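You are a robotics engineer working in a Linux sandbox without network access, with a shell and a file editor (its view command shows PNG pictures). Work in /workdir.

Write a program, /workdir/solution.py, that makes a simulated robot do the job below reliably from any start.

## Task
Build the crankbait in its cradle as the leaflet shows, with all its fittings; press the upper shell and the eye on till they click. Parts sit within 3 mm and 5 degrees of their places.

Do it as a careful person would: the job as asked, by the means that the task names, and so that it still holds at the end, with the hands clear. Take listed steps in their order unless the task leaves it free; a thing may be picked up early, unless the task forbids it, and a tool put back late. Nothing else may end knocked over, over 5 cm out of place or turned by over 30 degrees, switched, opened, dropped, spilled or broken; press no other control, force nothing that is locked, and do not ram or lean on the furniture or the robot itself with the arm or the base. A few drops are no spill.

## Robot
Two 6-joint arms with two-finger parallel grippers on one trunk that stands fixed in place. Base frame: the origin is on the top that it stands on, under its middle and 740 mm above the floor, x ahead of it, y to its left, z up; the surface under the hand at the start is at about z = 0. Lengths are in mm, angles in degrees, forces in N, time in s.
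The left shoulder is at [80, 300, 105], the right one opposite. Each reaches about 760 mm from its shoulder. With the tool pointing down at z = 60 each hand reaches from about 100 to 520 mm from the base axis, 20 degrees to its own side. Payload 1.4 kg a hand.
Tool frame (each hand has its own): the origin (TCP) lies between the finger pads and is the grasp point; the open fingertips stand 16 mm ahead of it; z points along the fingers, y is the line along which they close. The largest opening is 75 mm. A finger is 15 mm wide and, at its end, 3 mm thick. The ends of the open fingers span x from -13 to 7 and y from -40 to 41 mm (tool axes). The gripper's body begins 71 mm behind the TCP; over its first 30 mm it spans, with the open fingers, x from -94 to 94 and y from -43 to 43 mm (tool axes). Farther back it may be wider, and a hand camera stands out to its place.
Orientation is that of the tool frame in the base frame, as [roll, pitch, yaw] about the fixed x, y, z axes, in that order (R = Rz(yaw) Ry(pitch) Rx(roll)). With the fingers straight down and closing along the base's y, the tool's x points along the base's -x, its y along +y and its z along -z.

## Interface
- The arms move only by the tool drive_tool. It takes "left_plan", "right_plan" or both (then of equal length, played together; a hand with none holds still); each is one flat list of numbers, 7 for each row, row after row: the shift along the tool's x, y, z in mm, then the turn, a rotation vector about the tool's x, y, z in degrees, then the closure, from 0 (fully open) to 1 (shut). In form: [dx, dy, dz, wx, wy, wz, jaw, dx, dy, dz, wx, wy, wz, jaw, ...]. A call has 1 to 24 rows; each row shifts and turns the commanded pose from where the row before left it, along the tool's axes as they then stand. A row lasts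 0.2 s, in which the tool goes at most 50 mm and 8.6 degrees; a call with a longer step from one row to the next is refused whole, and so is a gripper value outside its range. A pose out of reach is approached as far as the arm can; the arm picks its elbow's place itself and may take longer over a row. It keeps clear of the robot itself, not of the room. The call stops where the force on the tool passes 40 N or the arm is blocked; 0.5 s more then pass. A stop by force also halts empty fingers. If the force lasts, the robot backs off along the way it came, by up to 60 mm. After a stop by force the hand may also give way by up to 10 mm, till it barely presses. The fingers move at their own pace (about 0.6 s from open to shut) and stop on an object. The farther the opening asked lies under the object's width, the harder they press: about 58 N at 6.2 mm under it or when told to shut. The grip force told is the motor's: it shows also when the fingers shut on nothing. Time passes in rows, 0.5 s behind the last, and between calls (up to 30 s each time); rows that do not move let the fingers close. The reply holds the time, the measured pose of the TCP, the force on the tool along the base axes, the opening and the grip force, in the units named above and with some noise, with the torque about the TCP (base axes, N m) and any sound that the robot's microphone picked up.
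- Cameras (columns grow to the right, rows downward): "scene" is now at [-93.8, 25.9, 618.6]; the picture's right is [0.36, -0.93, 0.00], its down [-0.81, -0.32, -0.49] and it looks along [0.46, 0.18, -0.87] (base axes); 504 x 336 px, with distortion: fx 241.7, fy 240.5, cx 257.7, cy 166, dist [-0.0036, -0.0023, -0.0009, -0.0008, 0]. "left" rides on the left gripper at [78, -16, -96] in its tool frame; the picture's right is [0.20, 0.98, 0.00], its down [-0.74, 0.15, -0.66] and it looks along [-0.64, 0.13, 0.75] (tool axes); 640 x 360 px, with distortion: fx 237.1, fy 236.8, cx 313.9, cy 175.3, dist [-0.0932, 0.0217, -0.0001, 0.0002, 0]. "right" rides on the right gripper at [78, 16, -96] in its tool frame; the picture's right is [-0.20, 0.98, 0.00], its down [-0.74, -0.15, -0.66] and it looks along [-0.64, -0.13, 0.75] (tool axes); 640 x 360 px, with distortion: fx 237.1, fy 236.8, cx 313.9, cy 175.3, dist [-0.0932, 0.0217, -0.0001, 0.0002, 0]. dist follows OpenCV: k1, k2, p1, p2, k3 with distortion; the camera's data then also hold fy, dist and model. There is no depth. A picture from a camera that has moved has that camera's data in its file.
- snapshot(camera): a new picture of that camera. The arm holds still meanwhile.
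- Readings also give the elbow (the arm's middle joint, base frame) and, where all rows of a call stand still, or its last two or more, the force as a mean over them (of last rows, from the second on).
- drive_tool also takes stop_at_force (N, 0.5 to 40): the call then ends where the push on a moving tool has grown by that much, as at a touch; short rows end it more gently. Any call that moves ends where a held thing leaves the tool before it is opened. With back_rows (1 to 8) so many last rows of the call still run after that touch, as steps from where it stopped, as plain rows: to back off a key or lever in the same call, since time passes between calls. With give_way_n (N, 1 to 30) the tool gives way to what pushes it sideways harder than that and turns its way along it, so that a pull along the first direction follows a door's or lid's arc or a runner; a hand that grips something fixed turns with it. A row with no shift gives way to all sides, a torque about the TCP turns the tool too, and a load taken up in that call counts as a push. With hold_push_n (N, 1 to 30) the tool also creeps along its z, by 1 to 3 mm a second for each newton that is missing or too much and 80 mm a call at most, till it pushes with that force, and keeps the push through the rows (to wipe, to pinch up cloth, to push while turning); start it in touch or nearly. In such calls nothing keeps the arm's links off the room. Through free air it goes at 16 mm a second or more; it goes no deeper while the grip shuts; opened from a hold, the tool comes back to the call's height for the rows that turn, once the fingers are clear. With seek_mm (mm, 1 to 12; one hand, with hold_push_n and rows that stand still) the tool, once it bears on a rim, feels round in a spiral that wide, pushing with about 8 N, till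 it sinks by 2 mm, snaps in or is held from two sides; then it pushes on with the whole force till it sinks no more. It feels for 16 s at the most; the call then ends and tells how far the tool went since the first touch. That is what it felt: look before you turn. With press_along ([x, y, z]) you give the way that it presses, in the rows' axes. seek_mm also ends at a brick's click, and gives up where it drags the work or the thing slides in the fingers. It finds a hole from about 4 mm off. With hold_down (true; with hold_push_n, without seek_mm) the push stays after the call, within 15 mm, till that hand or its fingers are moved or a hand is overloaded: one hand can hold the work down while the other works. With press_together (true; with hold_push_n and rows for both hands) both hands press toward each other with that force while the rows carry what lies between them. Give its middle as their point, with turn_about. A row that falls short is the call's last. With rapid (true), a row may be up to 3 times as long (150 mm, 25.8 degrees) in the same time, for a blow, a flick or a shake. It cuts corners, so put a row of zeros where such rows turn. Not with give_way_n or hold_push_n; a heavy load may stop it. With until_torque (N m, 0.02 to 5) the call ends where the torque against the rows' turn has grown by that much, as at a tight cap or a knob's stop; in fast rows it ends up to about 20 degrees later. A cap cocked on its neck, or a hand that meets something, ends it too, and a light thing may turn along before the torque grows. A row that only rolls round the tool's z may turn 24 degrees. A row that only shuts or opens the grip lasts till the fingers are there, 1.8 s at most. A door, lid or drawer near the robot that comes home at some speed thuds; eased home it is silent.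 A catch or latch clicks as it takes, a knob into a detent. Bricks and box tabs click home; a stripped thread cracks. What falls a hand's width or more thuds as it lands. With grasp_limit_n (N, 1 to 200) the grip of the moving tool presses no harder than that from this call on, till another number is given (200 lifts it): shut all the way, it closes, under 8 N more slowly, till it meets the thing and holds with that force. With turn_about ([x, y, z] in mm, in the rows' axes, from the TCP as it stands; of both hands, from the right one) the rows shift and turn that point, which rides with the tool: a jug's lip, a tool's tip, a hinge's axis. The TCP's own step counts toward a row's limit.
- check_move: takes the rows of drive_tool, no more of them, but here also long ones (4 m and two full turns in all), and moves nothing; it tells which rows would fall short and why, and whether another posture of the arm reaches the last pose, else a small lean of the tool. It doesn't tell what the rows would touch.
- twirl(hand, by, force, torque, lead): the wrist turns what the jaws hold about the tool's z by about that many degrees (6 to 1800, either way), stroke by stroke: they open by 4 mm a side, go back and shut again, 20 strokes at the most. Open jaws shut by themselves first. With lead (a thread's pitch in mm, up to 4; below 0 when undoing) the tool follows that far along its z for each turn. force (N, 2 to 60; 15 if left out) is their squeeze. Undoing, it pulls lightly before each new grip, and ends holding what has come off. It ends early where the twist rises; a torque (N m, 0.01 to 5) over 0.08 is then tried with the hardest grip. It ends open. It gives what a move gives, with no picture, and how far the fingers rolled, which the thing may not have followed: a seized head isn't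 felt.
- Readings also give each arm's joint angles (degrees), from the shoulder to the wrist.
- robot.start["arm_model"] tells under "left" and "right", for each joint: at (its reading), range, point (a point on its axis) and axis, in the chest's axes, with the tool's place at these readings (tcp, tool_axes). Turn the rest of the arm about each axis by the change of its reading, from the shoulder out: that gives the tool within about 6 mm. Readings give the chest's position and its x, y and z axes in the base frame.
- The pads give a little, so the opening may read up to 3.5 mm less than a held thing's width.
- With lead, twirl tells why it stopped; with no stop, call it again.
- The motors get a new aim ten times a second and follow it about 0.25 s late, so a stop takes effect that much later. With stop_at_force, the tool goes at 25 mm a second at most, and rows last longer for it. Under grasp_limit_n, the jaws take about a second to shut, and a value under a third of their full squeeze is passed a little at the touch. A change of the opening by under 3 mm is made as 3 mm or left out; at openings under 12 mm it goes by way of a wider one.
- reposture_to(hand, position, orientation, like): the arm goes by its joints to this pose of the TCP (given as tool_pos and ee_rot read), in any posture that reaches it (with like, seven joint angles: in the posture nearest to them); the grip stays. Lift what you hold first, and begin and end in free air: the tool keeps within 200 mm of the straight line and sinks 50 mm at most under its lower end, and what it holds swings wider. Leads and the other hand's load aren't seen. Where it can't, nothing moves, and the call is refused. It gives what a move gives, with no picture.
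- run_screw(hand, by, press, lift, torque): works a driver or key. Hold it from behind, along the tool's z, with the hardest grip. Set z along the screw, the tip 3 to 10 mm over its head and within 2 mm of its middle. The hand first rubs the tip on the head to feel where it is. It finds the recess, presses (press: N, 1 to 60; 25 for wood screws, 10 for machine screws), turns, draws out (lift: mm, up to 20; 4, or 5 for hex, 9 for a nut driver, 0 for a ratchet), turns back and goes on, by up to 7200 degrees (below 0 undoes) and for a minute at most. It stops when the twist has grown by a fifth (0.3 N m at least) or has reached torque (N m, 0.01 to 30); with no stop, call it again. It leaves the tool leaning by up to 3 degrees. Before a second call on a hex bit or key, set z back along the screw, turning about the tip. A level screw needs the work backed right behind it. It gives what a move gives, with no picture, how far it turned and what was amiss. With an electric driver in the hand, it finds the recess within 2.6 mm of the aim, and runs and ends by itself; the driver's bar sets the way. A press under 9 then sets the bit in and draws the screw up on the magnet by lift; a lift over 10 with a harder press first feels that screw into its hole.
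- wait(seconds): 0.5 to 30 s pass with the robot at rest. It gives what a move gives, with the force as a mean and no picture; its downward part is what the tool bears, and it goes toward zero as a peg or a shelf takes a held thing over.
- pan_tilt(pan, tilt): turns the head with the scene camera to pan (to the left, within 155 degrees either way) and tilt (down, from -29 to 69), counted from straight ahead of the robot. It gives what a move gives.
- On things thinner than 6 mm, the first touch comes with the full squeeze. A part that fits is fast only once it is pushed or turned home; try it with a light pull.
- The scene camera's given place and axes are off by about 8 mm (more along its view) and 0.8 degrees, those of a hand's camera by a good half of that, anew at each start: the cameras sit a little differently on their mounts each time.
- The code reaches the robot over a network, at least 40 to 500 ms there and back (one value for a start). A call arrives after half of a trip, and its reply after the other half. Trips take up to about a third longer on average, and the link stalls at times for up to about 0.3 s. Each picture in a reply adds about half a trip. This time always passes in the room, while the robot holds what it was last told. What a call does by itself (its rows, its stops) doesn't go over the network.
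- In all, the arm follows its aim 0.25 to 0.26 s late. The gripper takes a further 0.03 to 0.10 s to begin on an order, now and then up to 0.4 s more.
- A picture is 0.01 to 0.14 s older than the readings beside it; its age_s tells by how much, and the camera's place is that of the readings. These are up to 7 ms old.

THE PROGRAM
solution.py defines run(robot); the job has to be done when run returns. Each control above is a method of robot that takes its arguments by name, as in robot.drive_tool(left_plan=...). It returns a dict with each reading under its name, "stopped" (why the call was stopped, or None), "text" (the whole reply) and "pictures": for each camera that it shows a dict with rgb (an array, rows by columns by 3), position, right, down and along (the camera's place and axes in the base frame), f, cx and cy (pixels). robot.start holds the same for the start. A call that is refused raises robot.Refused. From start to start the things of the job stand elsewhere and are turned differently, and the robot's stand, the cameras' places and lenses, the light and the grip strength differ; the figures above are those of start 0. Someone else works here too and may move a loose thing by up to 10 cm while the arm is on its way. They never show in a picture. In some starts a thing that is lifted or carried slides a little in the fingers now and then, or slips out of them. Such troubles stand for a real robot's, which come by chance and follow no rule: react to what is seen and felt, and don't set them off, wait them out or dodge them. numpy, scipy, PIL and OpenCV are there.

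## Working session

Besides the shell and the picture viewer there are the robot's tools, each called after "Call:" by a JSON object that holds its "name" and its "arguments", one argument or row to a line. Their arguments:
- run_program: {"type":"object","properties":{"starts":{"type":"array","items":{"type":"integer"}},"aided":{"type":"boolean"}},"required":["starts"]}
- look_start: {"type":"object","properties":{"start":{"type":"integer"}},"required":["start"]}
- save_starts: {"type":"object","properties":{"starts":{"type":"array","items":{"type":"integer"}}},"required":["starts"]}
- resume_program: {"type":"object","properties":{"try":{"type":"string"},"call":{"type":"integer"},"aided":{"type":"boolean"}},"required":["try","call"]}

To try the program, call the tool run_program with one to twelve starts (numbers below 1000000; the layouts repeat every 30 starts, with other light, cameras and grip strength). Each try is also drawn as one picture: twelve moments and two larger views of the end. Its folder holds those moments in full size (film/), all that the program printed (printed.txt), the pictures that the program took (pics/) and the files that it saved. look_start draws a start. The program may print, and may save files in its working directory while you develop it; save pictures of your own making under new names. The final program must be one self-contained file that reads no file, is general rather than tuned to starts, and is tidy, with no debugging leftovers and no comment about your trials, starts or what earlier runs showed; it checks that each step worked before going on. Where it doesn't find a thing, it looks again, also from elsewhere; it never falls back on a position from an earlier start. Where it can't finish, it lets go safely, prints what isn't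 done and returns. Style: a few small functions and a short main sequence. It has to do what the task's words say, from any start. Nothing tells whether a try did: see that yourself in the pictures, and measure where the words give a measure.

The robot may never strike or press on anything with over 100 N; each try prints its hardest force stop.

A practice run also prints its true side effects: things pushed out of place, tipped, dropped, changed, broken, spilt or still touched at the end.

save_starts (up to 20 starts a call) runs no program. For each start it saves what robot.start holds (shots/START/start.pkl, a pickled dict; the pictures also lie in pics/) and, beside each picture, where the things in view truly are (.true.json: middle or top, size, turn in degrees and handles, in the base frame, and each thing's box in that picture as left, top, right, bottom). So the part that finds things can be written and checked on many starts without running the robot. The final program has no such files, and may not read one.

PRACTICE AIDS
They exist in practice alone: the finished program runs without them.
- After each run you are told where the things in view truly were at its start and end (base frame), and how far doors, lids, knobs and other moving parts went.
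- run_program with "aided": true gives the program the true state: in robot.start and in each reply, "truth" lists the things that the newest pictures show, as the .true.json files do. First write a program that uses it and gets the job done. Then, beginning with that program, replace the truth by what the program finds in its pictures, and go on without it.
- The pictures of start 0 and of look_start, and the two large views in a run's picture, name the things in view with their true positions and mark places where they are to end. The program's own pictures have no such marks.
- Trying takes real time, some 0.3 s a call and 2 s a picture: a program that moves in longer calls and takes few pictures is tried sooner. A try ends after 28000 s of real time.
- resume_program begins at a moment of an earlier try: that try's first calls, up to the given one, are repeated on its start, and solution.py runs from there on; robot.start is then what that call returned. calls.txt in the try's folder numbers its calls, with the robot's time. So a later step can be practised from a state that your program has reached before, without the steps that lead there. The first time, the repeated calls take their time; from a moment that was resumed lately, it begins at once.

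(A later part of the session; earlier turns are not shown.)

```bash
cd /workdir && cat src/e_arm.py
```

```text
# ---------------------------------------------------------------- the arms

DOWN = turn(y=180)
JOINTS = [0, 1, 3, 4, 5, 6]
SLACK = np.array([.25, .7, .6, .5, .5, .5])
STIFFNESS = 1000 * np.radians([85, 85, 85, 9, 10, 10])
WIGGLE = np.outer([*np.linspace(2.1, .9, 10) * (-1) ** np.arange(10), 0], [.3, .7, -.55, .5, .55, .5])


def hand(x, y, z, yaw=0., lean=0.):
    """A tool pose with the fingers down, leaning toward the heading yaw."""
    return at(x, y, z, yaw) @ turn(y=-lean) @ DOWN


def clicked(reply):
    return any(sound in reply['text'].partition('heard')[2] for sound in ('click', 'snap'))


class Errors:
    """A Kalman filter for the gap between the arms' readings and the truth.

    For each arm it holds the joints' zeros and sag, the base's and the tool's
    offset, and a drift that holds only near the last posture. For each landmark
    it holds x, y and yaw.
    """
    ARM = np.array([1, 1.5, 1.5, 2.5, 2, 1.5, 0, 1, 1.5, 3, 3, 0, 3, 3, 3, .5, .7, .05,
                    1, 1, 2, .5, .5, .5, .7, .7, .7, .2, .2, .2])

    def __init__(self):
        self.x, self.cov = np.zeros(0), np.zeros((0, 0))

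    def add(self, values, sigmas):
        self.x, self.cov = np.r_[self.x, values], block_diag(self.cov, spread(*sigmas))
        return np.arange(len(self.x) - len(values), len(self.x))

    def fade(self, slots, kept, sigmas):
        scale = np.ones(len(self.x))
        scale[slots] = kept
        self.x, self.cov = self.x * scale, self.cov * np.outer(scale, scale)
        self.cov[slots, slots] += (1 - kept ** 2) * sigmas ** 2

    def learn(self, miss, slots, noise):
        """Takes in that miss(), which depends on these slots, should be zero, unless that is too unlikely."""
        def miss_at(x):
            self.x = x
            return miss()

        old, J = self.x, np.zeros((6, len(self.x)))
        now = miss_at(old)
        J[:, slots] = np.array([miss_at(old + d) - now for d in .01 * np.eye(len(old))[slots]]).T / .01
        firmness = np.linalg.inv(J @ self.cov @ J.T + noise)
        gain, x = self.cov @ J.T @ firmness, old
        for _ in range(3):
            surprise = miss_at(x) + J @ (old - x)
            x = old - gain @ surprise
        likely = surprise @ firmness @ surprise < 80
        self.x, self.cov = (x, self.cov - gain @ J @ self.cov) if likely else (old, self.cov)
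        return likely


class Mark:
    """The place of a landmark, kept in the filter."""

    def __init__(self, errors, T):
        self.errors, self.slots = errors, errors.add([*T[:2, 3], yaw_of(T)], [20, 20, 8])

    @property
    def T(self):
        x, y, yaw = self.errors.x[self.slots]
        return at(x, y, 0, yaw)


class Linkage:
    """An arm's joints. Angles and poses may come in stacks."""

    def __init__(self, model, chest):
        self.rest, self.range, axes, points = (np.array(model[k], float)[JOINTS] for k in ('at', 'range', 'axis', 'point'))
        self.axes, self.points = unit(axes), points + chest
        self.tool = frame(model['tool_axes'], np.add(model['tcp'], chest))
        self.twists = np.zeros((6, 4, 4))
        self.twists[:, :3, :3] = np.cross(np.eye(3), self.axes[:, None])
        self.twists[:, :3, 3] = np.cross(self.points, self.axes)
        base, shoulder, elbow, hinge, swivel, roll = self.points
        wrist = roll + self.axes[5] * ((swivel - roll) @ self.axes[5])
        self.wrist = inv(self.tool) @ [*wrist, 1]
        self.shoulder = (shoulder - base)[2] + 1j * norm((shoulder - base)[:2])
        self.senses = np.sign(self.axes[range(6), [2, 1, 1, 1, 0, 2]])
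        self.lengths = norm(elbow - shoulder), norm(hinge - elbow), norm(wrist - hinge)

    def chain(self, q):
        """The tool's pose, and each joint's axis and place."""
        a = np.radians(q - self.rest)[..., None, None]
        links = np.eye(4) + np.sin(a) * self.twists + (1 - np.cos(a)) * (self.twists @ self.twists)
        for j in range(1, 6):
            links[..., j, :, :] = links[..., j - 1, :, :] @ links[..., j, :, :]
        axes, points = ((links[..., :3, :3] @ v[..., None])[..., 0] for v in (self.axes, self.points))
        return links[..., 5, :, :] @ self.tool, axes, points + links[..., :3, 3]

    def pose(self, q, errors=None):
        """The tool's pose as it reads or, given the arm's errors, as it truly is."""
        T, axes, points = self.chain(q)
        if errors is None:
            return T
        lever = np.cross(axes, (T @ [-30, 0, -110, 1])[..., None, :3] - points)[..., 2] / 300
        bent = self.chain(q + errors[:6] + errors[6:12] * lever)[0]
        return step(errors[12:18]) @ bent @ step(errors[18:24] + errors[24:])

    def strain(self, q, point, force):
        """How far the soft joints must be told past their place for a point of the tool to push with a force."""
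        T, axes, points = self.chain(q)
        return np.cross(axes, (T @ [*point, 1])[..., None, :3] - points) @ force / STIFFNESS

    def bends(self, T):
        """The angles between the links for a pose, by the plain geometry of the arm."""
        wrist = (T @ self.wrist)[..., :3] - self.points[0]
        heading = np.arctan2(wrist[..., 1], wrist[..., 0])
        x, y, z = ((T[..., 0, k] + 1j * T[..., 1, k]) * np.exp(-1j * heading) for k in range(3))
        pitch = np.arctan2(-z.real, -T[..., 2, 2])
        upper, fore, drop = self.lengths
        reach = wrist[..., 2] + 1j * norm(wrist[..., :2], axis=-1) - self.shoulder + drop * np.exp(1j * pitch)
        elbow = np.arccos(np.clip((abs(reach) ** 2 - upper ** 2 - fore ** 2) / (2 * upper * fore), -1, 1))
        lift = np.angle(reach / (upper + fore * np.exp(1j * elbow)))
        swivel, roll = np.arctan2(z.imag, np.hypot(z.real, T[..., 2, 2])), np.arctan2(-x.imag, y.imag)
        return self.senses * np.degrees(np.stack([heading, lift, elbow, pitch - lift - elbow, swivel, roll], -1))

    def solve(self, T, errors=None, rounds=5):
        """The angles for a pose, and the room that they have."""
        zero, aim = self.rest - self.bends(self.tool), T
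        for _ in range(rounds):
            aim = aim @ np.linalg.solve(self.pose(zero + self.bends(aim), errors), T)
        q = zero + self.bends(aim)
        return q, self.room(q, aim)

    def room(self, q, T):
        """How many degrees a posture keeps from the limits, a stretched elbow and the robot itself."""
        side = np.array([1, np.sign(self.points[0, 1]), 1])
        wrist, grip, camera = ((T @ p)[..., :3] * side for p in (self.wrist, [-28, 0, -37, 1], [64, 0, -131, 1]))
        balls = [(grip, (60, 300, 46), 152), (camera, (60, 300, 75), 128), (grip, (20, -300, 60), 175),
                 (camera, (60, -300, 75), 128), (wrist, (30, -300), 155), (grip, (0, 0), 110), (camera, (0, 0), 62)]
        clear = [norm(point[..., :len(centre)] - centre, axis=-1) - radius for point, centre, radius in balls]
        clear += [norm(wrist[..., :2] - (60, 300), axis=-1) / 2 - 22, q[..., 2] - 25, 2 * (89 - q[..., 0])]
        return np.minimum(np.minimum(q - self.range[:, 0], self.range[:, 1] - q).min(-1), np.min(clear, 0) / 2)


class Arm:
    """One arm, steered in its joints: q is where they read, aim where they are told to go."""

    def __init__(self, robot, side, errors):
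        self.robot, self.side, self.errors = robot, side, errors
        self.links = Linkage(robot.start['arm_model'][side], robot.start['chest position'])
        self.slots = errors.add(0 * Errors.ARM, Errors.ARM)
        self.read(robot.start)
        self.aim, self.seen_at, self.trim, self.gape, self.load = self.q, self.q, np.zeros(6), 75, None
        self.mount = inv(self.links.pose(self.q)) @ Picture(robot.start['pictures'][side]).camera
        self.told_mount, self.told_sums = self.mount, np.c_[.02 * np.eye(6), np.zeros(6)]
        self.parked, self.clicks, self.gripping, self.snags = False, 0, 0., []

    def read(self, reply):
        T = at(*reply[self.side + '_tool_pos'])
        T[:3, :3] = Rotation.from_euler('xyz', reply[self.side + '_ee_rot'], degrees=True).as_matrix()
        self.q = self.links.solve(T)[0]
        self.opening, self.push = reply[self.side + '_opening'], reply[self.side + '_contact_force'][2]

    def pose(self, q):
        return self.links.pose(q, self.errors.x[self.slots])

    @property
    def T(self):
        return self.pose(self.q)

    def solve(self, T, rounds=4):
        return self.links.solve(T, self.errors.x[self.slots], rounds)

    def rows(self, path):
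        """Rows that take the aim through these angles; steps that are too long are halved."""
        path, jaw = np.vstack([self.aim, *path]), np.clip(1 - self.gape / 75, 0, 1)
        while True:
            poses = self.links.pose(path)
            rows = np.array([[*unstep(inv(a) @ b), jaw] for a, b in zip(poses, poses[1:])])
            long = np.nonzero((norm(rows[:, :3], axis=1) > 45) | (norm(rows[:, 3:6], axis=1) > 8.3))[0]
            if not len(long):
                return rows
            path = np.insert(path, long + 1, (path[long] + path[long + 1]) / 2, axis=0)

    def play(self, path, **options):
        """Runs the joints through these angles; false if the arm was stopped."""
        path = np.clip(np.array(path) - self.trim, *(self.links.range + (.3, -.3)).T)
        rows, self.parked = self.rows(path), False
        for k in range(0, len(rows), 24):
            try:
                reply = self.robot.drive_tool(**{self.side + '_plan': rows[k:k + 24].ravel().tolist()}, **options)
            except self.robot.Refused as refusal:
                self.aim = self.q
                raise Trouble(f'a move was refused ({refusal})') from refusal
            self.read(reply)
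            self.clicks += clicked(reply)
            halted = reply['stopped'] or 'out of reach' in reply['text']
            self.aim = self.q if halted else path[-1]
            self.snags += [path[-1]] * bool(halted)
            if self.load and (self.opening < self.gripping / 2 or 'left the tool' in str(reply['stopped'])):
                part, self.load = self.load, None
                part.put(at(z=12 - part.middle[2]) @ part.T)
                raise Trouble(f'the {part.name} slipped out')
            if halted:
                return False
        return True

    def line(self, T, pace=12):
        """Angles along the straight way to a pose."""
        start = self.T
        way = unstep(inv(start) @ T)
        count = int(max(norm(way[:3]) / pace, norm(way[3:]) / 5)) + 1
        path, room = self.solve(np.array([start @ step(way * (k + 1) / count) for k in range(count)]))
        if room[-1] < -1.5:
            raise Trouble(f'the {self.side} arm does not reach there')
        return path

    def lead(self, path):
        """A path with each joint led by as much as its friction holds it back."""
        return path + SLACK * np.clip((path - np.vstack([self.q, path[:-1]])) * len(path) / .1, -1, 1)

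    def move(self, T, pace=12):
        path = self.line(T, pace)
        return self.play([*self.lead(path), self.lead(path)[-1], path[-1]])

    def wiggle(self, T):
        """Goes to a pose with a dying wiggle of all joints, which gets past their friction; gives the joints' miss."""
        path = self.line(T)
        self.play([*self.lead(path), *(path[-1] + WIGGLE * self.links.senses)])
        return self.q - path[-1]

    def settle(self, T):
        """Goes to a pose in free air exactly."""
        for _ in range(3):
            miss = np.clip(self.wiggle(T), -1.5, 1.5)
            self.trim = np.clip(self.trim + miss * np.where(abs(miss) > .45, .8, .3), -2, 2)
            if abs(miss).max() < .55:
                break

    def bear(self, point, *stages):
        """Goes through stages (pose, force, rows), while a point of the tool pushes with that force."""
        path, last = [], self.q
        for T, force, count in stages:
            q = self.line(T)[-1]
            q = q + self.links.strain(q, point, force)
            path.extend(np.linspace(last, q, count + 1)[1:])
            last = q
        return self.play(self.lead(np.array(path)))

    def set_jaws(self, opening, force=200):
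        self.gape = opening
        self.play([self.aim + self.trim], grasp_limit_n=force)

    def snapshot(self):
        """A picture. The joints creep, so they are read anew from the camera's told place, less its steady offset."""
        reply = self.robot.snapshot(camera=self.side)
        self.clicks += clicked(reply)
        picture = Picture(reply['pictures'][self.side])
        told, read = picture.camera @ inv(self.told_mount), self.links.pose(self.q)
        axes = np.c_[np.eye(3), read[:3, :3]]
        self.told_sums += axes.T @ np.c_[axes, (told - read)[:3, 3]]
        told[:3, 3] -= axes @ np.linalg.solve(self.told_sums[:, :6], self.told_sums[:, 6])
        picture.arm, picture.q = self, self.links.solve(told)[0]
        self.errors.fade(self.slots[24:], .8 * np.exp(-norm(picture.q - self.seen_at) / 25), Errors.ARM[24:])
        self.q = self.seen_at = picture.q
        return picture
```

```bash
cd /workdir && cat src/f_parts.py src/g_bench.py src/h_plan.py
```

```text
# ---------------------------------------------------------------- the parts and the ways to hold them

PAD, PADS = np.array([(7, -30), (7, 16), (-4.5, 16), (-47, -30)]), at(1, 0, 11)


class Grip:
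    """A tool pose in a part's frame, and the part's width between the pads."""

    def __init__(self, T, width, cost=0.):
        self.T, self.width, self.cost = T, width, cost


def pinch(x, y, z, low, yaw, lean):
    """The tool pose with the pads on a point and the fingertips no lower than low."""
    corners = moved(hand(0, 0, 0, 0, lean), np.insert(PAD, 1, 0, axis=1))
    lowest = corners[:, 2].argmin()
    height = corners[:, 2] - corners[lowest, 2]
    near = np.interp(z - low, height[lowest::-1], corners[lowest::-1, 0])
    far = np.interp(z - low, height[lowest:], corners[lowest:, 0])
    return at(x, y, low, yaw) @ hand(-min((near + far) / 2, near + 8), 0, -corners[lowest, 2], 0, lean)


def pinches(width, yaws, *holds, rest=np.eye(4), leans=range(-30, 41, 10)):
    """Grips at every lean for each hold (x, y, z, low, cost) on a part that lies in some pose of rest."""
    return [Grip(inv(rest) @ pinch(*hold, yaw, lean), width, cost) for *hold, cost in holds for yaw in yaws
            for lean in leans]


def shell_grips(z, *depths):
    return [grip for x in (-15, -30, 0, -45, 18)
            for grip in pinches(2 * half_width(x) + 1, (0, 180), *[(x, 0, z, low, cost + abs(x + 15) / 10)
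                                                                   for low, cost in depths])]


def slug_grips(width):
    return [Grip(hand(0, 0, z, 0, lean) @ at(-1.25, 0, -13.5), width, cost)
            for z, leans, cost in [(15, range(-65, 66, 5), 0), (17.5, range(-65, 66, 5), 1), (14, (-110, -90, 90, 110), 4)]
            for lean in leans]


def hanger_grips():
    tipped = [Grip(hand(0, y, 1.25, yaw, lean) @ at(-1.25, 0, -13), 12.2, 6)
              for y in (-17.5, -20) for yaw in (90, -90) for lean in (-65, -50, -35, 35, 50, 65)]
    holds = [(0, y, 1.5, low, cost) for y, low, cost in
             [(-21.5, -2.5, 0), (-20, -2.5, 1), (-18.5, -2.5, 3), (-20, -.6, 3), (-19, .3, 5)]]
    return pinches(12.2, (90, -90), *holds) + tipped


def fin_grips():
    return pinches(44, (0, 180), (52, 0, 1.5, -2.5, 0), (52, 0, 1.5, -.6, 2), (52, 0, 1.5, .3, 4))


def lip_grips():
    """By its faces or, when it has fallen over, by its ends: leaning far enough to stand it up, or just to move it."""
    grips = pinches(2.8, (0, 180), (14, 0, 7, 2, 0), (29, 0, 4, -4, 1))
    for side in (1, -1):
        fallen = at(z=1.4) @ turn(x=90 * side)
        grips += pinches(46.6, [90 * side], (23.3, -7.5 * side, 1.4, .3, 20), rest=fallen, leans=(44, 47))
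        grips += pinches(48, [90 * side], (24, 0, 1.4, .3, 20), rest=fallen, leans=(-20, 0, 20))
    return grips


def eye_grips():
    leans = -33, -20, 0, 20, 35, 45
    return (pinches(12, [0], (0, 0, 5.5, 2.8, 0), (0, 0, 6.5, 4.8, 5))
            + pinches(12, (0, 180), (0, 0, 6, 1.5, 5), rest=at(z=6) @ turn(y=90) @ at(z=-4.2), leans=leans)
            + pinches(12, [0], (0, 0, 4, .8, 5), rest=at(z=8) @ turn(x=180), leans=leans))


class Thing:
    """Something on the table. Its pose T, once known, may ride on an arm, a mark or another thing."""

    def __init__(self, name, shape):
        self.name, self.whole, self.host, self.anchor, self.offset, self.seen = name, shape, None, None, None, False
        self.slug, self.shell = shape in (WEIGHT, RATTLE), shape in (LOWER, UPPER)
        self.round, self.small = self.slug or shape is EYE, np.ptp(shape.corners[:, 0]) < 100

    @property
    def shape(self):
        return self.whole if self.held else self.whole.sunk if self.inserted else self.whole.loose

    @property
    def known(self):
        return self.offset is not None and getattr(self.anchor, 'known', True)

    @property
    def held(self):
        return isinstance(self.anchor, Arm) or isinstance(self.anchor, Thing) and self.anchor.held

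    @property
    def inserted(self):
        return self.host is not None and self.anchor is self.host

    @property
    def middle(self):
        return moved(self.T, self.shape.middle)

    @property
    def T(self):
        return self.offset if self.anchor is None else self.anchor.T @ self.offset

    def forget(self):
        self.anchor = self.offset = None

    def put(self, T, anchor=None):
        self.anchor, self.offset = anchor, T if anchor is None else inv(anchor.T) @ T


class Hook:
    """How a part is hooked in: the corner that dips first, its tilt, from where it slides home, and how near."""

    def __init__(self, corner, tilt, start, leeway):
        self.corner, self.way, self.leeway = corner, np.r_[-np.sign(start), 0], leeway
        self.entry = at(*start) @ at(*corner) @ turn(*tilt) @ inv(at(*corner))


class Part(Thing):
    """A thing that goes to a seat on its host; it starts to engage at a depth over that seat."""

    def __init__(self, name, shape, host, seat, depth, grips, on_board=None, hook=None, spots=()):
        super().__init__(name, shape)
        self.host, self.seat, self.depth, self.grips = host, seat, depth, grips
        self.on_board, self.hook, self.spots = on_board, hook, spots
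        self.foot, self.rise = shape.corners[:, 2].min(), 3 if self.slug else 2 if shape is EYE else 0
        self.placed = self.flat = self.balked = False
        self.grip, self.clicks, self.tries = None, 0, 0

    @property
    def goal(self):
        return self.host.T @ self.seat

    def doubt(self):
        """Takes the part to be in its seat, till a look has shown whether it is."""
        self.placed = False
        self.put(self.goal, self.host)

    def twins(self, T):
        """The poses that look the same as this one."""
        turns = [turn(z=yaw) for yaw in range(0, 360, 15)] if self.round else [at()]
        flips = [at(), at(z=20 * self.slug) @ turn(x=180)] if self.slug or self.shape is LIP else [at()]
        return np.array([T @ flip @ spin for flip in flips for spin in turns])


def leaflet(cradle):
    """The parts in the order in which they go in."""
    lower = Part('lower shell', LOWER, cradle, at(z=24), 8, shell_grips(-3, (-8.5, 0), (-5, 3)))
    slugs = [Part(f'{name} {k % 2 + 1}', shape, lower, at(x, y, -10.5), 10.5, slug_grips(2 * radius - 1.2))
             for k, ((x, y, radius), (name, shape)) in
             enumerate(zip(POCKETS, 2 * [('weight', WEIGHT)] + 2 * [('rattle', RATTLE)]))]
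    hangers = [Part(f'hanger {k + 1}', HANGER, lower, at(x, y, -3), 3, hanger_grips(), at(-66 + 50 * k, -52, 22.3),
                    Hook((8, 3, 0), (-11, 6), (-3, -2), 1.15)) for k, (x, y) in enumerate(RECESSES)]
    diving_lip = Part('lip', LIP, lower, SLIT @ at(1.2), 11, lip_grips(), at(-75, 6, 26),
                      Hook((0, 1.4, -10.8), (-11, -4), (3, -1.4), 3.5))
    tail_fin = Part('fin', FIN, lower, at(65, 0, -3), 3, fin_grips(), at(21, -60, 22),
                    Hook((0, 6.5, 0), (-6, -11), (2, -3), 2.3))
    upper = Part('upper shell', UPPER, lower, at(), 10, shell_grips(6, (1.8, 0), (4.5, 3)),
                 spots=[(0, 0), (-42, 4), (50, 0)])
    return [lower, *slugs, *hangers, diving_lip, tail_fin, upper,
            Part('eye', EYE, upper, at(*SOCKET, 10), 4, eye_grips(), at(45, 10, 18), spots=[(0, 0)])]


# ---------------------------------------------------------------- what is known of the table

CORNER, CELLS = np.array([-150, -750]), np.array([900, 1600])


def cells(points):
    k = np.clip((points[..., :2] - CORNER + .5).astype(int), 0, CELLS - 1)
    return k[..., 0], k[..., 1]


def heap(heights, solid):
    """Raises a height map to the top of a convex solid."""
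    faces = np.unique(ConvexHull(solid).equations.round(5), axis=0)
    (x0, y0, _), (x1, y1, _) = np.floor(solid.min(0)), np.ceil(solid.max(0))
    grid = np.mgrid[x0:x1 + 1, y0:y1 + 1].reshape(2, -1).T
    meet = (.5 - grid @ faces[:, :2].T - faces[:, 3]) / (faces[:, 2] + 1e-7)
    top, bottom = meet[:, faces[:, 2] >= 0].min(1), meet[:, faces[:, 2] < 0].max(1)
    k = cells(grid[top > bottom])
    heights[k] = np.maximum(heights[k], top[top > bottom] - .5)


class Bench:
    """The arms, and the things on the table as far as they are known."""

    def __init__(self, robot):
        self.robot, self.errors = robot, Errors()
        self.arms = [Arm(robot, side, self.errors) for side in ('left', 'right')]
        self.cradle, self.board = Thing('cradle', CRADLE), Thing('board', BOARD)
        self.parts = leaflet(self.cradle)
        self.things = [self.cradle, self.board, *self.parts]
        self.clutter = self.boards = None
        self.pictures, self.explained, self.surveyed = [], False, False

    @property
    def clicks(self):
        return sum(arm.clicks for arm in self.arms)

    def snapped(self, part):
        """Whether a part that has to be pressed on has clicked since it was taken up."""
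        return bool(part.spots and part.grip) and self.clicks > part.clicks

    @property
    def oriented(self):
        """Whether the last look showed the cradle or a shell in it."""
        return any(thing.seen for thing in self.things if thing is not self.board)

    def known(self):
        return [thing for thing in self.things if thing.known]

    def solid(self, things=None, but=None):
        """A height map of these things, or of all that are known to lie on the table."""
        heights = np.full(CELLS, -1, np.float32)
        for thing in self.things if things is None else things:
            if thing.known and not thing.held and (but is None or but not in (thing, thing.anchor)):
                for solid in thing.shape.solids + thing.shape.supports:
                    heap(heights, moved(thing.T, solid))
        return heights

    def ground(self, but=None):
        """Two height maps: what a hand must not touch, and what it had better keep off."""
        heights = self.solid(but=but)
        return np.maximum([grown(heights, 1), grown(heights, 5) + 3], self.clutter)

    def floor(self, part):
        """A height map of what a part may lie on."""
        shells = [other for other in self.parts if other.shell and other.placed]
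        heights = self.solid([self.cradle, self.board, *shells], part)
        return np.maximum(heights, 12 * self.boards.repeat(2, 0).repeat(2, 1))

    def mark(self, thing, T):
        """Makes a level thing a landmark."""
        thing.anchor, thing.offset = Mark(self.errors, T), at(z=T[2, 3])

    def stage(self, picture, arm):
        """Tells a picture where its camera truly stood, and what may hide things in it."""
        picture.camera = arm.T @ arm.mount
        picture.screens = [(shape(arm.opening), arm.T, 1) for shape in (fingers, palm)]
        picture.screens += [(thing.shape, thing.T, -1 if thing.shape in (LOWER, UPPER) else .5) for thing in self.known()]

    def sight(self, arm, picture, thing):
        """Learns from how a landmark shows; false if it does not show."""
        self.errors.cov[thing.anchor.slots, thing.anchor.slots] += (.05, .05, .02) if thing in self.parts else .005
        if norm(thing.T[:3, 3] - picture.eye) > 520 or len(picture.edges(thing.shape, thing.T)[0]) < 70:
            return False
        loose = spread(10, 10, 10, 4, 4, 4)
        found = locate(picture, thing.shape, [thing.T], loose, 6)
        if found.score < .6:
            found = locate(picture, thing.shape, [thing.T @ turn(z=yaw) for yaw in range(-8, 9, 2)], loose, 36)
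        if found.score < .55 or found.count < 60:
            return False
        shown = inv(found.T) @ picture.camera
        return self.errors.learn(lambda: unstep(shown @ inv(arm.T @ arm.mount) @ thing.T),
                                 np.r_[arm.slots, thing.anchor.slots],
                                 3 * found.cov + spread(.1, .1, .1, .1, .1, .05))

    def look(self, arm):
        """Takes a picture with a hand's camera and sets the arm's errors by the landmarks in it."""
        picture = arm.snapshot()
        for thing in self.things:
            thing.seen = False
            if isinstance(thing.anchor, Mark):
                self.stage(picture, arm)
                thing.seen = self.sight(arm, picture, thing)
        self.stage(picture, arm)
        return picture


# ---------------------------------------------------------------- planning

GAP, HOVER = 6, 36
PARKED = np.array([-20, -20, 55, 55, 90, 0])


def hand_cloud():
    """Points on the hand with its fingers shut, and the way that each goes as they open."""
    finger = [(x, y, z) for z in (16, 13, 10, 6, 2, -3, -9, -16, -23, -30, -38)
              for x in np.linspace(7, np.interp(z, [-46, -30, -9, 16], [-70, -47, -27, -4.5]), 5)
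              for y in np.linspace(0, GAP + np.interp(z, [-46, -30, -9, 16], [30, 16.2, 7.7, 2.8]), 3)]
    body = [*itertools.product(np.linspace(-90, 7, 9), np.linspace(-52, 52, 9), [-46]),
            *itertools.product((62, 78, 94), (-32, 0, 32), (-80, -112)),
            *np.vstack([level(circle(-44, 0, 42, 8), z) for z in (-100, -150, -200, -250)])]
    return (np.vstack([finger, np.multiply(finger, (1, -1, 1)), body]),
            np.repeat([(0, .5, 0), (0, -.5, 0), (0, 0, 0)], [len(finger), len(finger), len(body)], axis=0))


HAND, SPREAD = hand_cloud()


def cloud(arm):
    """Points on a hand and on what it holds, in the tool frame."""
    points = HAND + (arm.opening - 2 * GAP * (not arm.load)) * SPREAD
    return np.vstack([points, moved(arm.load.offset, arm.load.shape.corners)]) if arm.load else points


def sunk(maps, tools, clouds):
    """How deep the points that ride on each tool pose lie under each height map."""
    points = clouds @ tools[:, :3, :3].swapaxes(1, 2) + tools[:, None, :3, 3]
    k = cells(points)
    return [(heights[k] - points[..., 2]).max(1) for heights in maps]


def effort(arm, tools, widths, ground, hover=HOVER, slack=0):
    """How awkward each tool pose is; infinite where it cannot be had, even with some slack."""
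    shape, widths = tools.shape[:-2], np.broadcast_to(widths, tools.shape[:-2]).ravel()
    tools = tools.reshape(-1, 4, 4)
    cost = np.full(len(tools), np.inf)
    likely = np.nonzero((arm.links.solve(tools, rounds=0)[1] > -8) & (tools[:, 2, 2] < -.5))[0]
    for k in np.array_split(likely, len(likely) // 400 + 1):
        q, room = arm.solve(tools[k], 2)
        room = np.minimum(room - 2.5, arm.solve(at(z=hover) @ tools[k], 2)[1]) if hover else room - 2.5
        hard, soft = sunk(ground, tools[k], HAND + widths[k, None, None] * SPREAD)
        steep = np.maximum(-tools[k, 2, :3] @ unit(np.array([-78, 0, 112])), .2)
        awkward = np.minimum(1 / steep ** 2 - 1, 7) + 4 * (1 + tools[k, 2, 2])
        tight = np.maximum([(8 - room) / 3, soft / 4, 2 * hard, (60 - q[:, 2]) / 3 * bool(hover)], 0).sum(0)
        snagged = sum(np.maximum(0, 6 - norm(q - snag, axis=1) / 5) for snag in arm.snags)
        cost[k] = np.where((room > -slack / 2) & (hard < .1 + slack), awkward + tight + snagged, np.inf)
    return cost.reshape(shape)


def free_stops(part, ground):
    """Poses for a part on the bare mat (spot, yaw), and how tight a place each is."""
    room = cv2.distanceTransform((ground[1] < 3).astype(np.uint8), cv2.DIST_L2, 5)
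    spots = np.mgrid[130:460:30, -330:460:30].reshape(2, -1).T
    spots = spots[np.argsort(norm(spots - (200, 0), axis=1))]
    stops = np.array([at(*spot, -part.foot) for spot in spots])[:, None] @ [turn(z=yaw) for yaw in range(0, 360, 15)]
    corners = np.vstack(part.shape.solids)
    body = np.vstack([corners, (corners + corners.mean(0)) / 2])
    room = room[cells(body @ stops[..., :3, :3].swapaxes(-1, -2) + stops[..., None, :3, 3])].min(-1)
    good = np.nonzero(room.max(1) > 12)[0][:36]
    return stops[good], np.where(room > 8, np.maximum(30 - room, 0) / 4, np.inf)[good]


def route(bench, part, aside=False):
    """A part's next move, to its seat or to a stop on the mat.

    Gives the arm, the grip, the poses in which to take and to leave the part, and whether that is its seat.
    """
    ground, holder = bench.ground(part), part.anchor if part.held else None
    grips = part.grips + ([Grip(inv(part.offset), holder.opening)] if holder else [])
    G, widths, extra = (np.array([getattr(grip, key) for grip in grips]) for key in ('T', 'width', 'cost'))

    def table(poses, wanted, slack=0):
        cost = np.full(poses.shape[:-2] + wanted.shape, np.inf)
        for a, (arm, k) in enumerate(zip(bench.arms, wanted)):
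            cost[..., a, k] = effort(arm, poses[..., None, :, :] @ G[k], widths[k], ground, slack=slack) + extra[k] / 2
        return cost

    every = np.ones((2, len(grips)), bool)
    starts, ends = part.twins(part.T), part.twins(at(z=part.rise) @ part.goal)
    take, give = table(starts, every & (not holder), 3 * (part.tries > 6)), table(ends, every)
    if holder:
        take[0, bench.arms.index(holder), -1] = 0
        give[..., -1] = table(ends, take[0] == 0, 4)[..., -1]
    if part.hook:
        entry = table(at(z=part.depth) @ ends @ part.hook.entry, every, 4)
        give = np.maximum(give, np.minimum(entry, give + 15))
    total = take.min(0) + give + 1000 * aside
    seats, bother = len(ends), 25 if part.shape is LIP else 7 if part.slug else 12
    if total.min() > bother + 2:
        stops, tight = free_stops(part, ground)
        onward = (table(stops, np.isfinite(give.min(0))) + give.min(0)).min((2, 3))
        onward = onward.min(1, keepdims=True) if part.round else onward
        onward = np.minimum(onward, 40 + norm(stops[..., :3, 3] - part.goal[:3, 3], axis=-1) / 20)
        askew = holder or starts[:, 2, 2].max() < .9
        for tilt in (0, -8, 8, -16, 16, 90, 104) if askew else (0,):
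            trouble = bother + (tilt / 10) ** 2 + 40 * (0 < abs(tilt) < 90 and part.shape is LIP)
            if trouble > total.min():
                break
            leaning = turn(x=tilt) if part.shape is HANGER or part.shape is LIP and tilt >= 90 else turn(y=tilt)
            leave = at(z=part.foot - moved(leaning, part.shape.corners)[:, 2].min()) @ stops @ leaning
            if tilt == 90:
                onward = np.minimum(table(leave, every & (G[:, 2, 2] < -.5)).min((2, 3)), 60)
            cost = take.min(0) + table(at(z=2) @ leave, np.isfinite(take.min(0)), 4 if holder else 2) + trouble
            total = np.concatenate([total, (cost + (onward + tight)[..., None, None]).reshape(-1, *every.shape)])
            ends = np.concatenate([ends, leave.reshape(-1, 4, 4)])
    if not np.isfinite(total.min()):
        raise Trouble(f'no hand can move the {part.name}')
    end, a, g = np.unravel_index(total.argmin(), total.shape)
    return bench.arms[a], grips[g], starts[take[:, a, g].argmin()], ends[end], end < seats


def swing(bench, arm, goal):
    """Takes an arm to joint angles, over what stands on the table."""
    start, ground, points = arm.aim + arm.trim, bench.ground()[1:], cloud(arm)
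    s = np.linspace(0, 1, 41)[:, None]
    bump, options = np.minimum(1, 6 * np.minimum(s, 1 - s)), []
    for lift in (0, 3, 6, 10, 15, 22, 30, 40):
        path = start + (goal - start) * (np.clip(1.25 * s - .125, 0, 1) if lift else s) - bump * [0, lift, 0, 0, 0, 0]
        path[:, 1] = np.maximum(path[:, 1], min(-50, start[1], goal[1]))
        poses = arm.pose(path)
        away = np.minimum(*(norm(poses[:, :2, 3] - end[:2, 3], axis=1) for end in poses[[0, -1]]))
        depth = sunk(ground, poses, points)[0] + np.minimum(8 + away / 2, 30)
        cramp = np.maximum(-arm.links.room(path, poses), 0).sum()
        options.append((np.maximum(depth, 0).sum() + 100 * cramp + lift, lift, path, poses))
    _, _, path, poses = min(options, key=lambda option: option[:2])
    hops = np.array([unstep(inv(a) @ b) for a, b in zip(poses, poses[1:])])
    rows = np.r_[0, np.cumsum(np.maximum(norm(hops[:, :3], axis=1) / 38, norm(hops[:, 3:], axis=1) / 7.5) + 1e-6)]
    marks = np.linspace(0, rows[-1], int(rows[-1]) + 2)[1:]
    if not arm.play(np.array([np.interp(marks, rows, angles) for angles in path.T]).T):
        raise Trouble(f'the {arm.side} arm was stopped on its way')


def park(bench, arm):
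    if not arm.parked:
        swing(bench, arm, PARKED)
        arm.parked = True


def travel(bench, arm, T):
    """Takes a hand to a pose in free air, with the other one out of the way."""
    park(bench, bench.arms[arm is bench.arms[0]])
    swing(bench, arm, arm.solve(T)[0])


def view(bench, point, distance, arms=None, shun=()):
    """Looks at a point from about a distance, and from another side than any of the eyes to shun."""
    ground, options = [bench.ground()[1] + margin for margin in (10, 50)], []
    turned = np.array([hand(0, 0, 0, yaw, lean) for yaw in range(0, 360, 15) for lean in range(-30, 56, 7)])
    for arm, farther, aside in itertools.product(arms or bench.arms, (1, .85, 1.25), (0, -.55, .55)):
        cameras, tools = turned @ arm.mount, turned.copy()
        rays = cameras[:, :3, :3] @ unit(np.array([aside, -.35, 1]))
        tools[:, :3, 3] = point - farther * distance * rays - cameras[:, :3, 3]
        cost = 3 * arm.parked + 8 * abs(farther - 1) + 3 * abs(aside) + 6 * (1 + rays[:, 2])
        cost += abs(arm.links.solve(tools, rounds=0)[0] - arm.q).max(1) / 100
        for eye in shun:
            apart = .4 if norm((eye - point)[:2]) < 1 else .85
            cost += 12 * np.maximum(0, 1 - norm(rays - unit(point - eye), axis=1) / apart)
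        k = cost < min([option[0] for option in options], default=np.inf)
        if k.any():
            cost = cost[k] + effort(arm, tools[k], 75, ground, 0)
            options.append((cost.min(), arm, tools[k][cost.argmin()]))
    cost, arm, T = min(options, key=lambda option: option[0])
    if not np.isfinite(cost):
        raise Trouble('no hand camera can look there')
    travel(bench, arm, T)
    return bench.look(arm)
```

```bash
cd /workdir && cat src/i_find.py
```

```text
# ---------------------------------------------------------------- finding the things

GRID = np.stack(np.mgrid[-150:750:2, -750:850:2], -1)
WORK = ((GRID > (110, -560)) & (GRID < (570, 620))).all(-1)
# How far a part may seem to be from its seat (sideways, in height, in tilt and in yaw), and the least score there.
LEEWAY = {LOWER: (2, 1.6, 3, 3, .5), WEIGHT: (2.5, 4, 20, 1, .8), RATTLE: (2.5, 4, 20, 1, .8),
          HANGER: (1.4, 1.6, 7, 5, .62), LIP: (2.4, 1.8, 4.5, 4.5, .5), FIN: (1.8, 1.3, 3, 4, .5),
          UPPER: (2.5, 3.8, 3, 3, .42), EYE: (2, 3.6, 14, 1, .45)}


def from_above(picture, colour=COLOURS[0]):
    """Where on the grid, at the boards' height, a picture shows a colour or anything at all."""
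    if picture.above is None:
        hue, points = picture.hues().copy(), np.dstack([GRID, np.full(WORK.shape, 12)])
        for shape, T, _ in picture.screens[:2]:
            for solid in shape.solids:
                cv2.fillConvexPoly(hue, cv2.convexHull(picture.pixels(moved(T, solid)).astype(np.int32)), (np.nan,) * 2)
        hue[[0, -1]] = hue[:, [0, -1]] = np.nan
        hue = np.nan_to_num(sample(hue, np.array([picture.pixels(row) for row in points])), nan=99)
        near = norm(points - picture.eye, axis=2) < 560
        picture.above = [np.packbits(near & within(hue, each), 1) for each in COLOURS]
    return np.unpackbits(picture.above[COLOURS.index(colour)], 1) > 0


def depth_in(mask):
    return 2 * np.minimum(cv2.distanceTransform(mask.astype(np.uint8), cv2.DIST_L2, 5), 1000)


def chart(bench):
    """Maps the clutter, once as it must be kept off and once with room to spare.

    All that is neither mat nor known rises steeply, the leaflet leans back from
    its long foot, and a wall may stand where the mat ends.
    """
    shown, mat, wood = masks = np.zeros((3, *WORK.shape), bool)
    for picture in bench.pictures:
        masks |= [from_above(picture, colour) for colour in COLOURS[:3]]
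    bench.explained = bench.explained | (grown(bench.solid()[::2, ::2], 6) > 0)
    odd = ~(mat | wood | bench.explained)
    heights = np.minimum(3 * depth_in(odd), np.where(shown, 130, 70))
    foot = (cv2.blur(np.float32(odd), (61, 3)) > .8) & (GRID[..., 0] > 410)
    leaflet = cv2.dilate(np.uint8(np.maximum.accumulate(foot)), np.ones((5, 81)))
    bench.boards = grown(depth_in(wood & ~mat), 1) > 3
    rails = 18 * (bench.boards & (bench.solid([bench.board])[::2, ::2] < 0))
    heights = np.max([heights, rails, np.minimum(5.5 * np.cumsum(leaflet, 0), 380)], 0)
    wall = 10 * (GRID[0, mat.sum(0) > 60, 1].min(initial=-450) - GRID[..., 1])
    clutter = [np.maximum(.8 * heights - 20, wall + 400), np.maximum(heights, wall + 1050)]
    bench.clutter = np.float32(clutter).repeat(2, 1).repeat(2, 2)


def sharp(picture):
    return from_above(picture) & (norm(GRID - picture.eye[:2], axis=2) < 270)


def survey(bench, zone, pictures=()):
    """Looks from above at every spot of a zone that the pictures lack, and gives the new ones as they come."""
    unseen = zone & ~np.any([sharp(picture) for picture in pictures], axis=0)
    for arm in sorted(bench.arms, key=lambda arm: arm.parked):
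        while (gaps := depth_in(unseen) * (GRID[..., 1] * arm.links.points[0, 1] > -5000)).max() > 14:
            point = GRID[np.unravel_index(gaps.argmax(), gaps.shape)]
            unseen &= norm(GRID - point, axis=2) > 40
            with contextlib.suppress(Trouble):
                picture = view(bench, np.r_[point, 0], 300, [arm])
                unseen &= ~sharp(picture)
                yield picture


def stencils(shape, yaw):
    """Two filters that average over a shape's outline from above, and over a band around it."""
    solids = [moved(turn(z=yaw), solid - shape.middle)[:, 1::-1] / 2 for solid in shape.solids + shape.supports]
    half = int(abs(np.vstack(solids)).max()) + 9
    inside = np.zeros((2 * half + 1,) * 2, np.float32)
    for solid in solids:
        cv2.fillConvexPoly(inside, cv2.convexHull((solid + half + .5).astype(np.int32)), 1)
    around = grown(inside, 8) - grown(inside, 4)
    return inside / inside.sum(), around / around.sum()


def clues(bench, thing, pictures):
    """Where the pictures show a patch of a thing's colour and size on bare ground: points and yaws, best first."""
    others = [part for part in bench.parts if part is not thing and thing.host and not (part.placed and part.shell)]
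    area = np.s_[90:400, 60:720]
    allowed = (WORK & (grown(bench.solid(others)[::2, ::2], 2) < 0))[area]
    cradle = (bench.solid([bench.cradle], thing)[::2, ::2][area] > 0) & (thing.shape.colour is not GREY)
    like, bare, total = np.zeros((3, *allowed.shape), np.float32)
    for picture in pictures:
        shown, mat, wood, patch = (from_above(picture, colour)[area] for colour in (*COLOURS[:3], thing.shape.colour))
        weight = shown / (((GRID[area] - picture.eye[:2]) ** 2 @ [1, 1]) / 200 ** 2 + 1) ** 2
        like += weight * patch
        bare += weight * ((mat | wood | cradle) & ~patch)
        total += weight
    like, bare = like / (total + .01), (bare + .005) / (total + .01)
    yaws = [0] if thing.round else range(0, 180, 15)
    answers = np.array([cv2.filter2D(like, -1, inside) * cv2.filter2D(bare, -1, around) ** (4 if thing.small else 2)
                        for yaw in yaws for inside, around in [stencils(thing.shape, yaw)]])
    top = cv2.GaussianBlur(answers.max(0), (0, 0), 1)
    peaks = np.argwhere((top > .03) & (top == cv2.dilate(top, np.ones((9 if thing.small else 41,) * 2))) & allowed)
    return [(np.r_[GRID[area][i, j], 12], yaws[answers[:, i, j].argmax()])
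            for i, j in sorted(peaks, key=lambda k: -top[tuple(k)])]


def stances(thing, yaw, uneven):
    """The ways in which a thing may lie at about a yaw, in one list for each side that it may rest on."""
    if thing.round:
        return [[at()], [turn(z=yaw) @ turn(y=90) for yaw in range(0, 180, 30)]]
    flat, askew = [(0, 0)], [(0, 0), (14, 0), (-14, 0), (0, 7), (0, -7)]
    sides = {LOWER: [askew], UPPER: [askew], LIP: [flat, [(90, 0)]], FIN: [askew if uneven else flat],
             HANGER: [flat, [(40, 0), (-40, 0)]][:1 + uneven]}.get(thing.shape, [flat])
    return [[turn(z=yaw + quarter + off) @ turn(*tilt) for quarter in range(0, 360, 90 if thing.shape is BOARD else 180)
             for off in (-6, 0, 6) for tilt in tilts] for tilts in sides]


def lying(thing, stance, floor, eye, point):
    """A thing's pose when it lies in a stance on the floor, behind a point as seen from an eye."""
    T = stance @ at(*-thing.shape.middle)
    rise = -moved(T, thing.shape.corners)[:, 2].min()
    for z in np.arange(40., -1, -2):
        middle = eye + (point - eye) * (z + rise - eye[2]) / (point[2] - eye[2])
        if floor[cells(middle)] > z - 1.5:
            break
    return at(*middle) @ T


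def match(bench, thing, pictures, point, yaw):
    """The fits of a thing about a point, in the two pictures that show it best, unless another part is known there."""
    floor = bench.floor(thing) if isinstance(thing, Part) else np.zeros(CELLS)
    outline = moved(at(*point, yaw), 1.2 * (thing.shape.corners - thing.shape.middle))
    pictures = sorted(pictures, key=lambda picture: -picture.shows(outline).mean() ** 3 / norm(point - picture.eye))
    sigmas, reach = ((8, 8, 6, 3, 3, 12), 14) if thing.small else ((15, 15, 10, 8, 8, 8), 16)
    uneven = int(np.ptp(floor[cells(outline)]) > 8)
    fits = [locate(picture, thing.shape, [lying(thing, stance, floor, picture.eye, point) for stance in side], sigmas, reach)
            for picture in pictures[:2] for side in stances(thing, yaw, uneven)]
    others = [other.middle for other in bench.parts if other.known and other.small and other is not thing]
    return [found for found in fits if found.score > thing.shape.sure
            and not (thing.small and any(norm(moved(found.T, thing.shape.middle) - other) < 9 for other in others))]


def spot(bench, thing, pictures, tries=2):
    """The fits of a thing anywhere in the pictures."""
    return [found for clue in clues(bench, thing, pictures)[:tries] for found in match(bench, thing, pictures, *clue)]


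def sightings(bench, part, picture):
    """The poses that a picture allows for a part: near the one it had or, if it is loose, elsewhere."""
    fits = [locate(picture, part.shape, [part.T], (5, 5, 5, 6, 6, 8), 16)]
    if best(fits).score < .9:
        fits += match(bench, part, [picture], part.middle, yaw_of(part.T))
        if best(fits).score < .62:
            fits += spot(bench, part, [picture])
    return [found for found in fits if found.score > max(part.shape.sure, best(fits).score - .25)]


def confirm(picture, part, first):
    """How well a picture from another side bears out a fit."""
    cov = 2 * first.cov + spread(.7, .7, .7, .5, .5, .5)
    found = locate(picture, part.shape, [first.T], cov, 20 if part.small else 12)
    change = unstep(inv(first.T) @ found.T)
    found.score = np.sqrt(found.score * first.score) - change @ np.linalg.solve(cov, change) / 500
    return found


def examine(bench, part):
    """Fixes a loose part's pose from two sides; false if it is not in sight there."""
    eyes, fits, blank = [], [], 0
    while len(eyes) < 5 and blank < 2 + bool(fits):
        aim = part.middle
        picture = view(bench, aim, 150 if part.small else 210, shun=eyes[-2:])
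        found = best(confirm(picture, part, first) for first in fits)
        if found.score > (.65 if part.slug or part.shape is HANGER else .5):
            part.put(found.T)
            return True
        eyes.append(picture.eye)
        new = sightings(bench, part, picture)
        fits, blank = [first for first in fits[-4:] if first.score > .55] + new, blank + (not new)
        if fits:
            part.put(best(fits).T)
        if norm(part.middle - aim) > 50:
            fits = []
    return False


def seated(bench, part):
    """Whether two or more slanting views together show a part in its seat."""
    eyes, views = [part.middle + UP], []
    while len(views) < 3 and len(eyes) < 6:
        picture = view(bench, part.middle, 150 if part.small else 210, shun=eyes)
        eyes.append(picture.eye)
        if not bench.oriented:
            check_cradle(bench, picture.arm)
            continue
        views.append((picture, part.shape))
        if len(views) > 1:
            found = fit(views, part.goal, spread(1.5, 1.5, 2, 4, 4, 3))
            turned = inv(part.goal) @ found.T
            miss = moved(turned, part.shape.middle) - part.shape.middle
            off = [norm(miss[:2]), abs(miss[2]), tilt_of(turned), 0 if part.round else abs(yaw_of(turned))]
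            if np.less(off, LEEWAY[part.whole][:4]).all() and found.score > LEEWAY[part.whole][4]:
                return True
    return False


def candidates(bench, part):
    """Poses in which to look for a part: the one it had, then those that a new survey shows."""
    if part.known:
        yield part.T
    part.forget()
    bench.pictures = []
    take_stock(bench)
    if part.on_board is not None and bench.board.known and not part.grip:
        yield bench.board.T @ part.on_board
    fits = [best(match(bench, part, bench.pictures, *clue)) for clue in clues(bench, part, bench.pictures)[:6]]
    yield from [found.T for found in sorted(fits, key=lambda found: -found.score)[:3] if found.score]


def find(bench, part):
    """Makes sure where a part lies, and how."""
    for T in candidates(bench, part):
        part.put(T)
        if examine(bench, part):
            return chart(bench)
    for other in bench.parts:
        if other.whole is part.whole and other.anchor is None:
            other.forget()
    part.doubt()
    raise Trouble(f'the {part.name} is not to be found')


def level_off(bench, part):
    """If a part seems to rest flat on something, takes that to be exactly so."""
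    T, middle, floor = part.T, part.middle, bench.floor(part)
    axis = T[:3, abs(T[2, :3]).argmax()]
    askew = np.degrees(np.cross(axis * np.sign(axis[2]), UP))
    T = at(*middle) @ turn(*askew) @ at(*-middle) @ T
    foot = moved(T, part.shape.corners)[:, 2].min()
    under = np.r_[0, np.maximum(floor[cells(middle + level(circle(0, 0, 12, 12), 0))] - .3, 0).round()]
    rest = under[abs(under - foot).argmin()]
    part.flat = norm(askew) < (9 if part.round else 3) and abs(rest - foot) < (6 if part.slug else 3.5) and not part.shell
    if part.flat:
        part.put(at(z=rest - foot) @ T)


def landmark(bench, thing, pictures):
    """Looks for the cradle or the board in the pictures, and marks it if a closer look bears it out."""
    bare = .7 if bench.parts[0].anchor is thing else 1
    for clue in clues(bench, thing, pictures)[:2]:
        found = best(match(bench, thing, pictures, *clue))
        if found.score > .6 * bare:
            picture = view(bench, moved(found.T, thing.shape.middle), 250)
            found = best(spot(bench, thing, [picture]))
            if found.score > .75 * bare and (thing is bench.cradle
                                             or locate(picture, RINGS, [found.T], [1] * 6, 1).score > .6):
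                bench.mark(thing, at(*found.T[:2, 3], 0, yaw_of(found.T)))
                bench.stage(picture, picture.arm)
                return bench.sight(picture.arm, picture, thing)
    return False


def find_cradle(bench):
    middle = WORK & (abs(GRID[..., 1]) < 200) & (abs(GRID[..., 0] - 330) < 80)
    for picture in itertools.chain(survey(bench, middle), survey(bench, WORK)):
        if landmark(bench, bench.cradle, [picture]):
            return
    raise Trouble('the cradle is not to be found')


def check_cradle(bench, arm):
    """Makes sure that the cradle stands where it stood."""
    view(bench, bench.cradle.middle, 250, [arm])
    if not bench.cradle.seen:
        shells = [part for part in bench.parts if part.shell and part.placed]
        for part in shells:
            part.doubt()
            part.placed = part is not shells[-1]
        find_cradle(bench)
        raise Trouble('the cradle has been moved')


def take_stock(bench):
    """Looks over the whole table, and finds the board if it is not where it was."""
    pictures, going_on, board_seen = bench.pictures, bool(bench.pictures), False
    for picture in survey(bench, WORK, pictures):
        pictures.append(picture)
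        board_seen |= bench.board.seen
        if going_on:
            chart(bench)
    if not board_seen:
        landmark(bench, bench.board, pictures)
    for picture in pictures:
        picture.camera, picture.above = picture.arm.pose(picture.q) @ picture.arm.mount, None
    chart(bench)


def get_bearings(bench):
    """Learns the arms' errors at the cradle, then where everything lies."""
    chart(bench)
    find_cradle(bench)
    for arm, distance in itertools.product(sorted(bench.arms, key=lambda arm: arm.parked), (300, 220, 170)):
        with contextlib.suppress(Trouble):
            shun = [picture.eye for picture in bench.pictures[-1:]]
            bench.pictures.append(view(bench, bench.cradle.middle, distance, [arm], shun))
            chart(bench)
    take_stock(bench)
    for part in sorted(bench.parts, key=lambda part: (part.on_board is None, part.small)):
        if part.on_board is not None and bench.board.known:
            part.anchor, part.offset, part.flat = bench.board, part.on_board, True
        elif (found := best(spot(bench, part, bench.pictures, 3 if part.small else 1))).score:
            part.put(found.T)
    chart(bench)
    bench.surveyed = True
```

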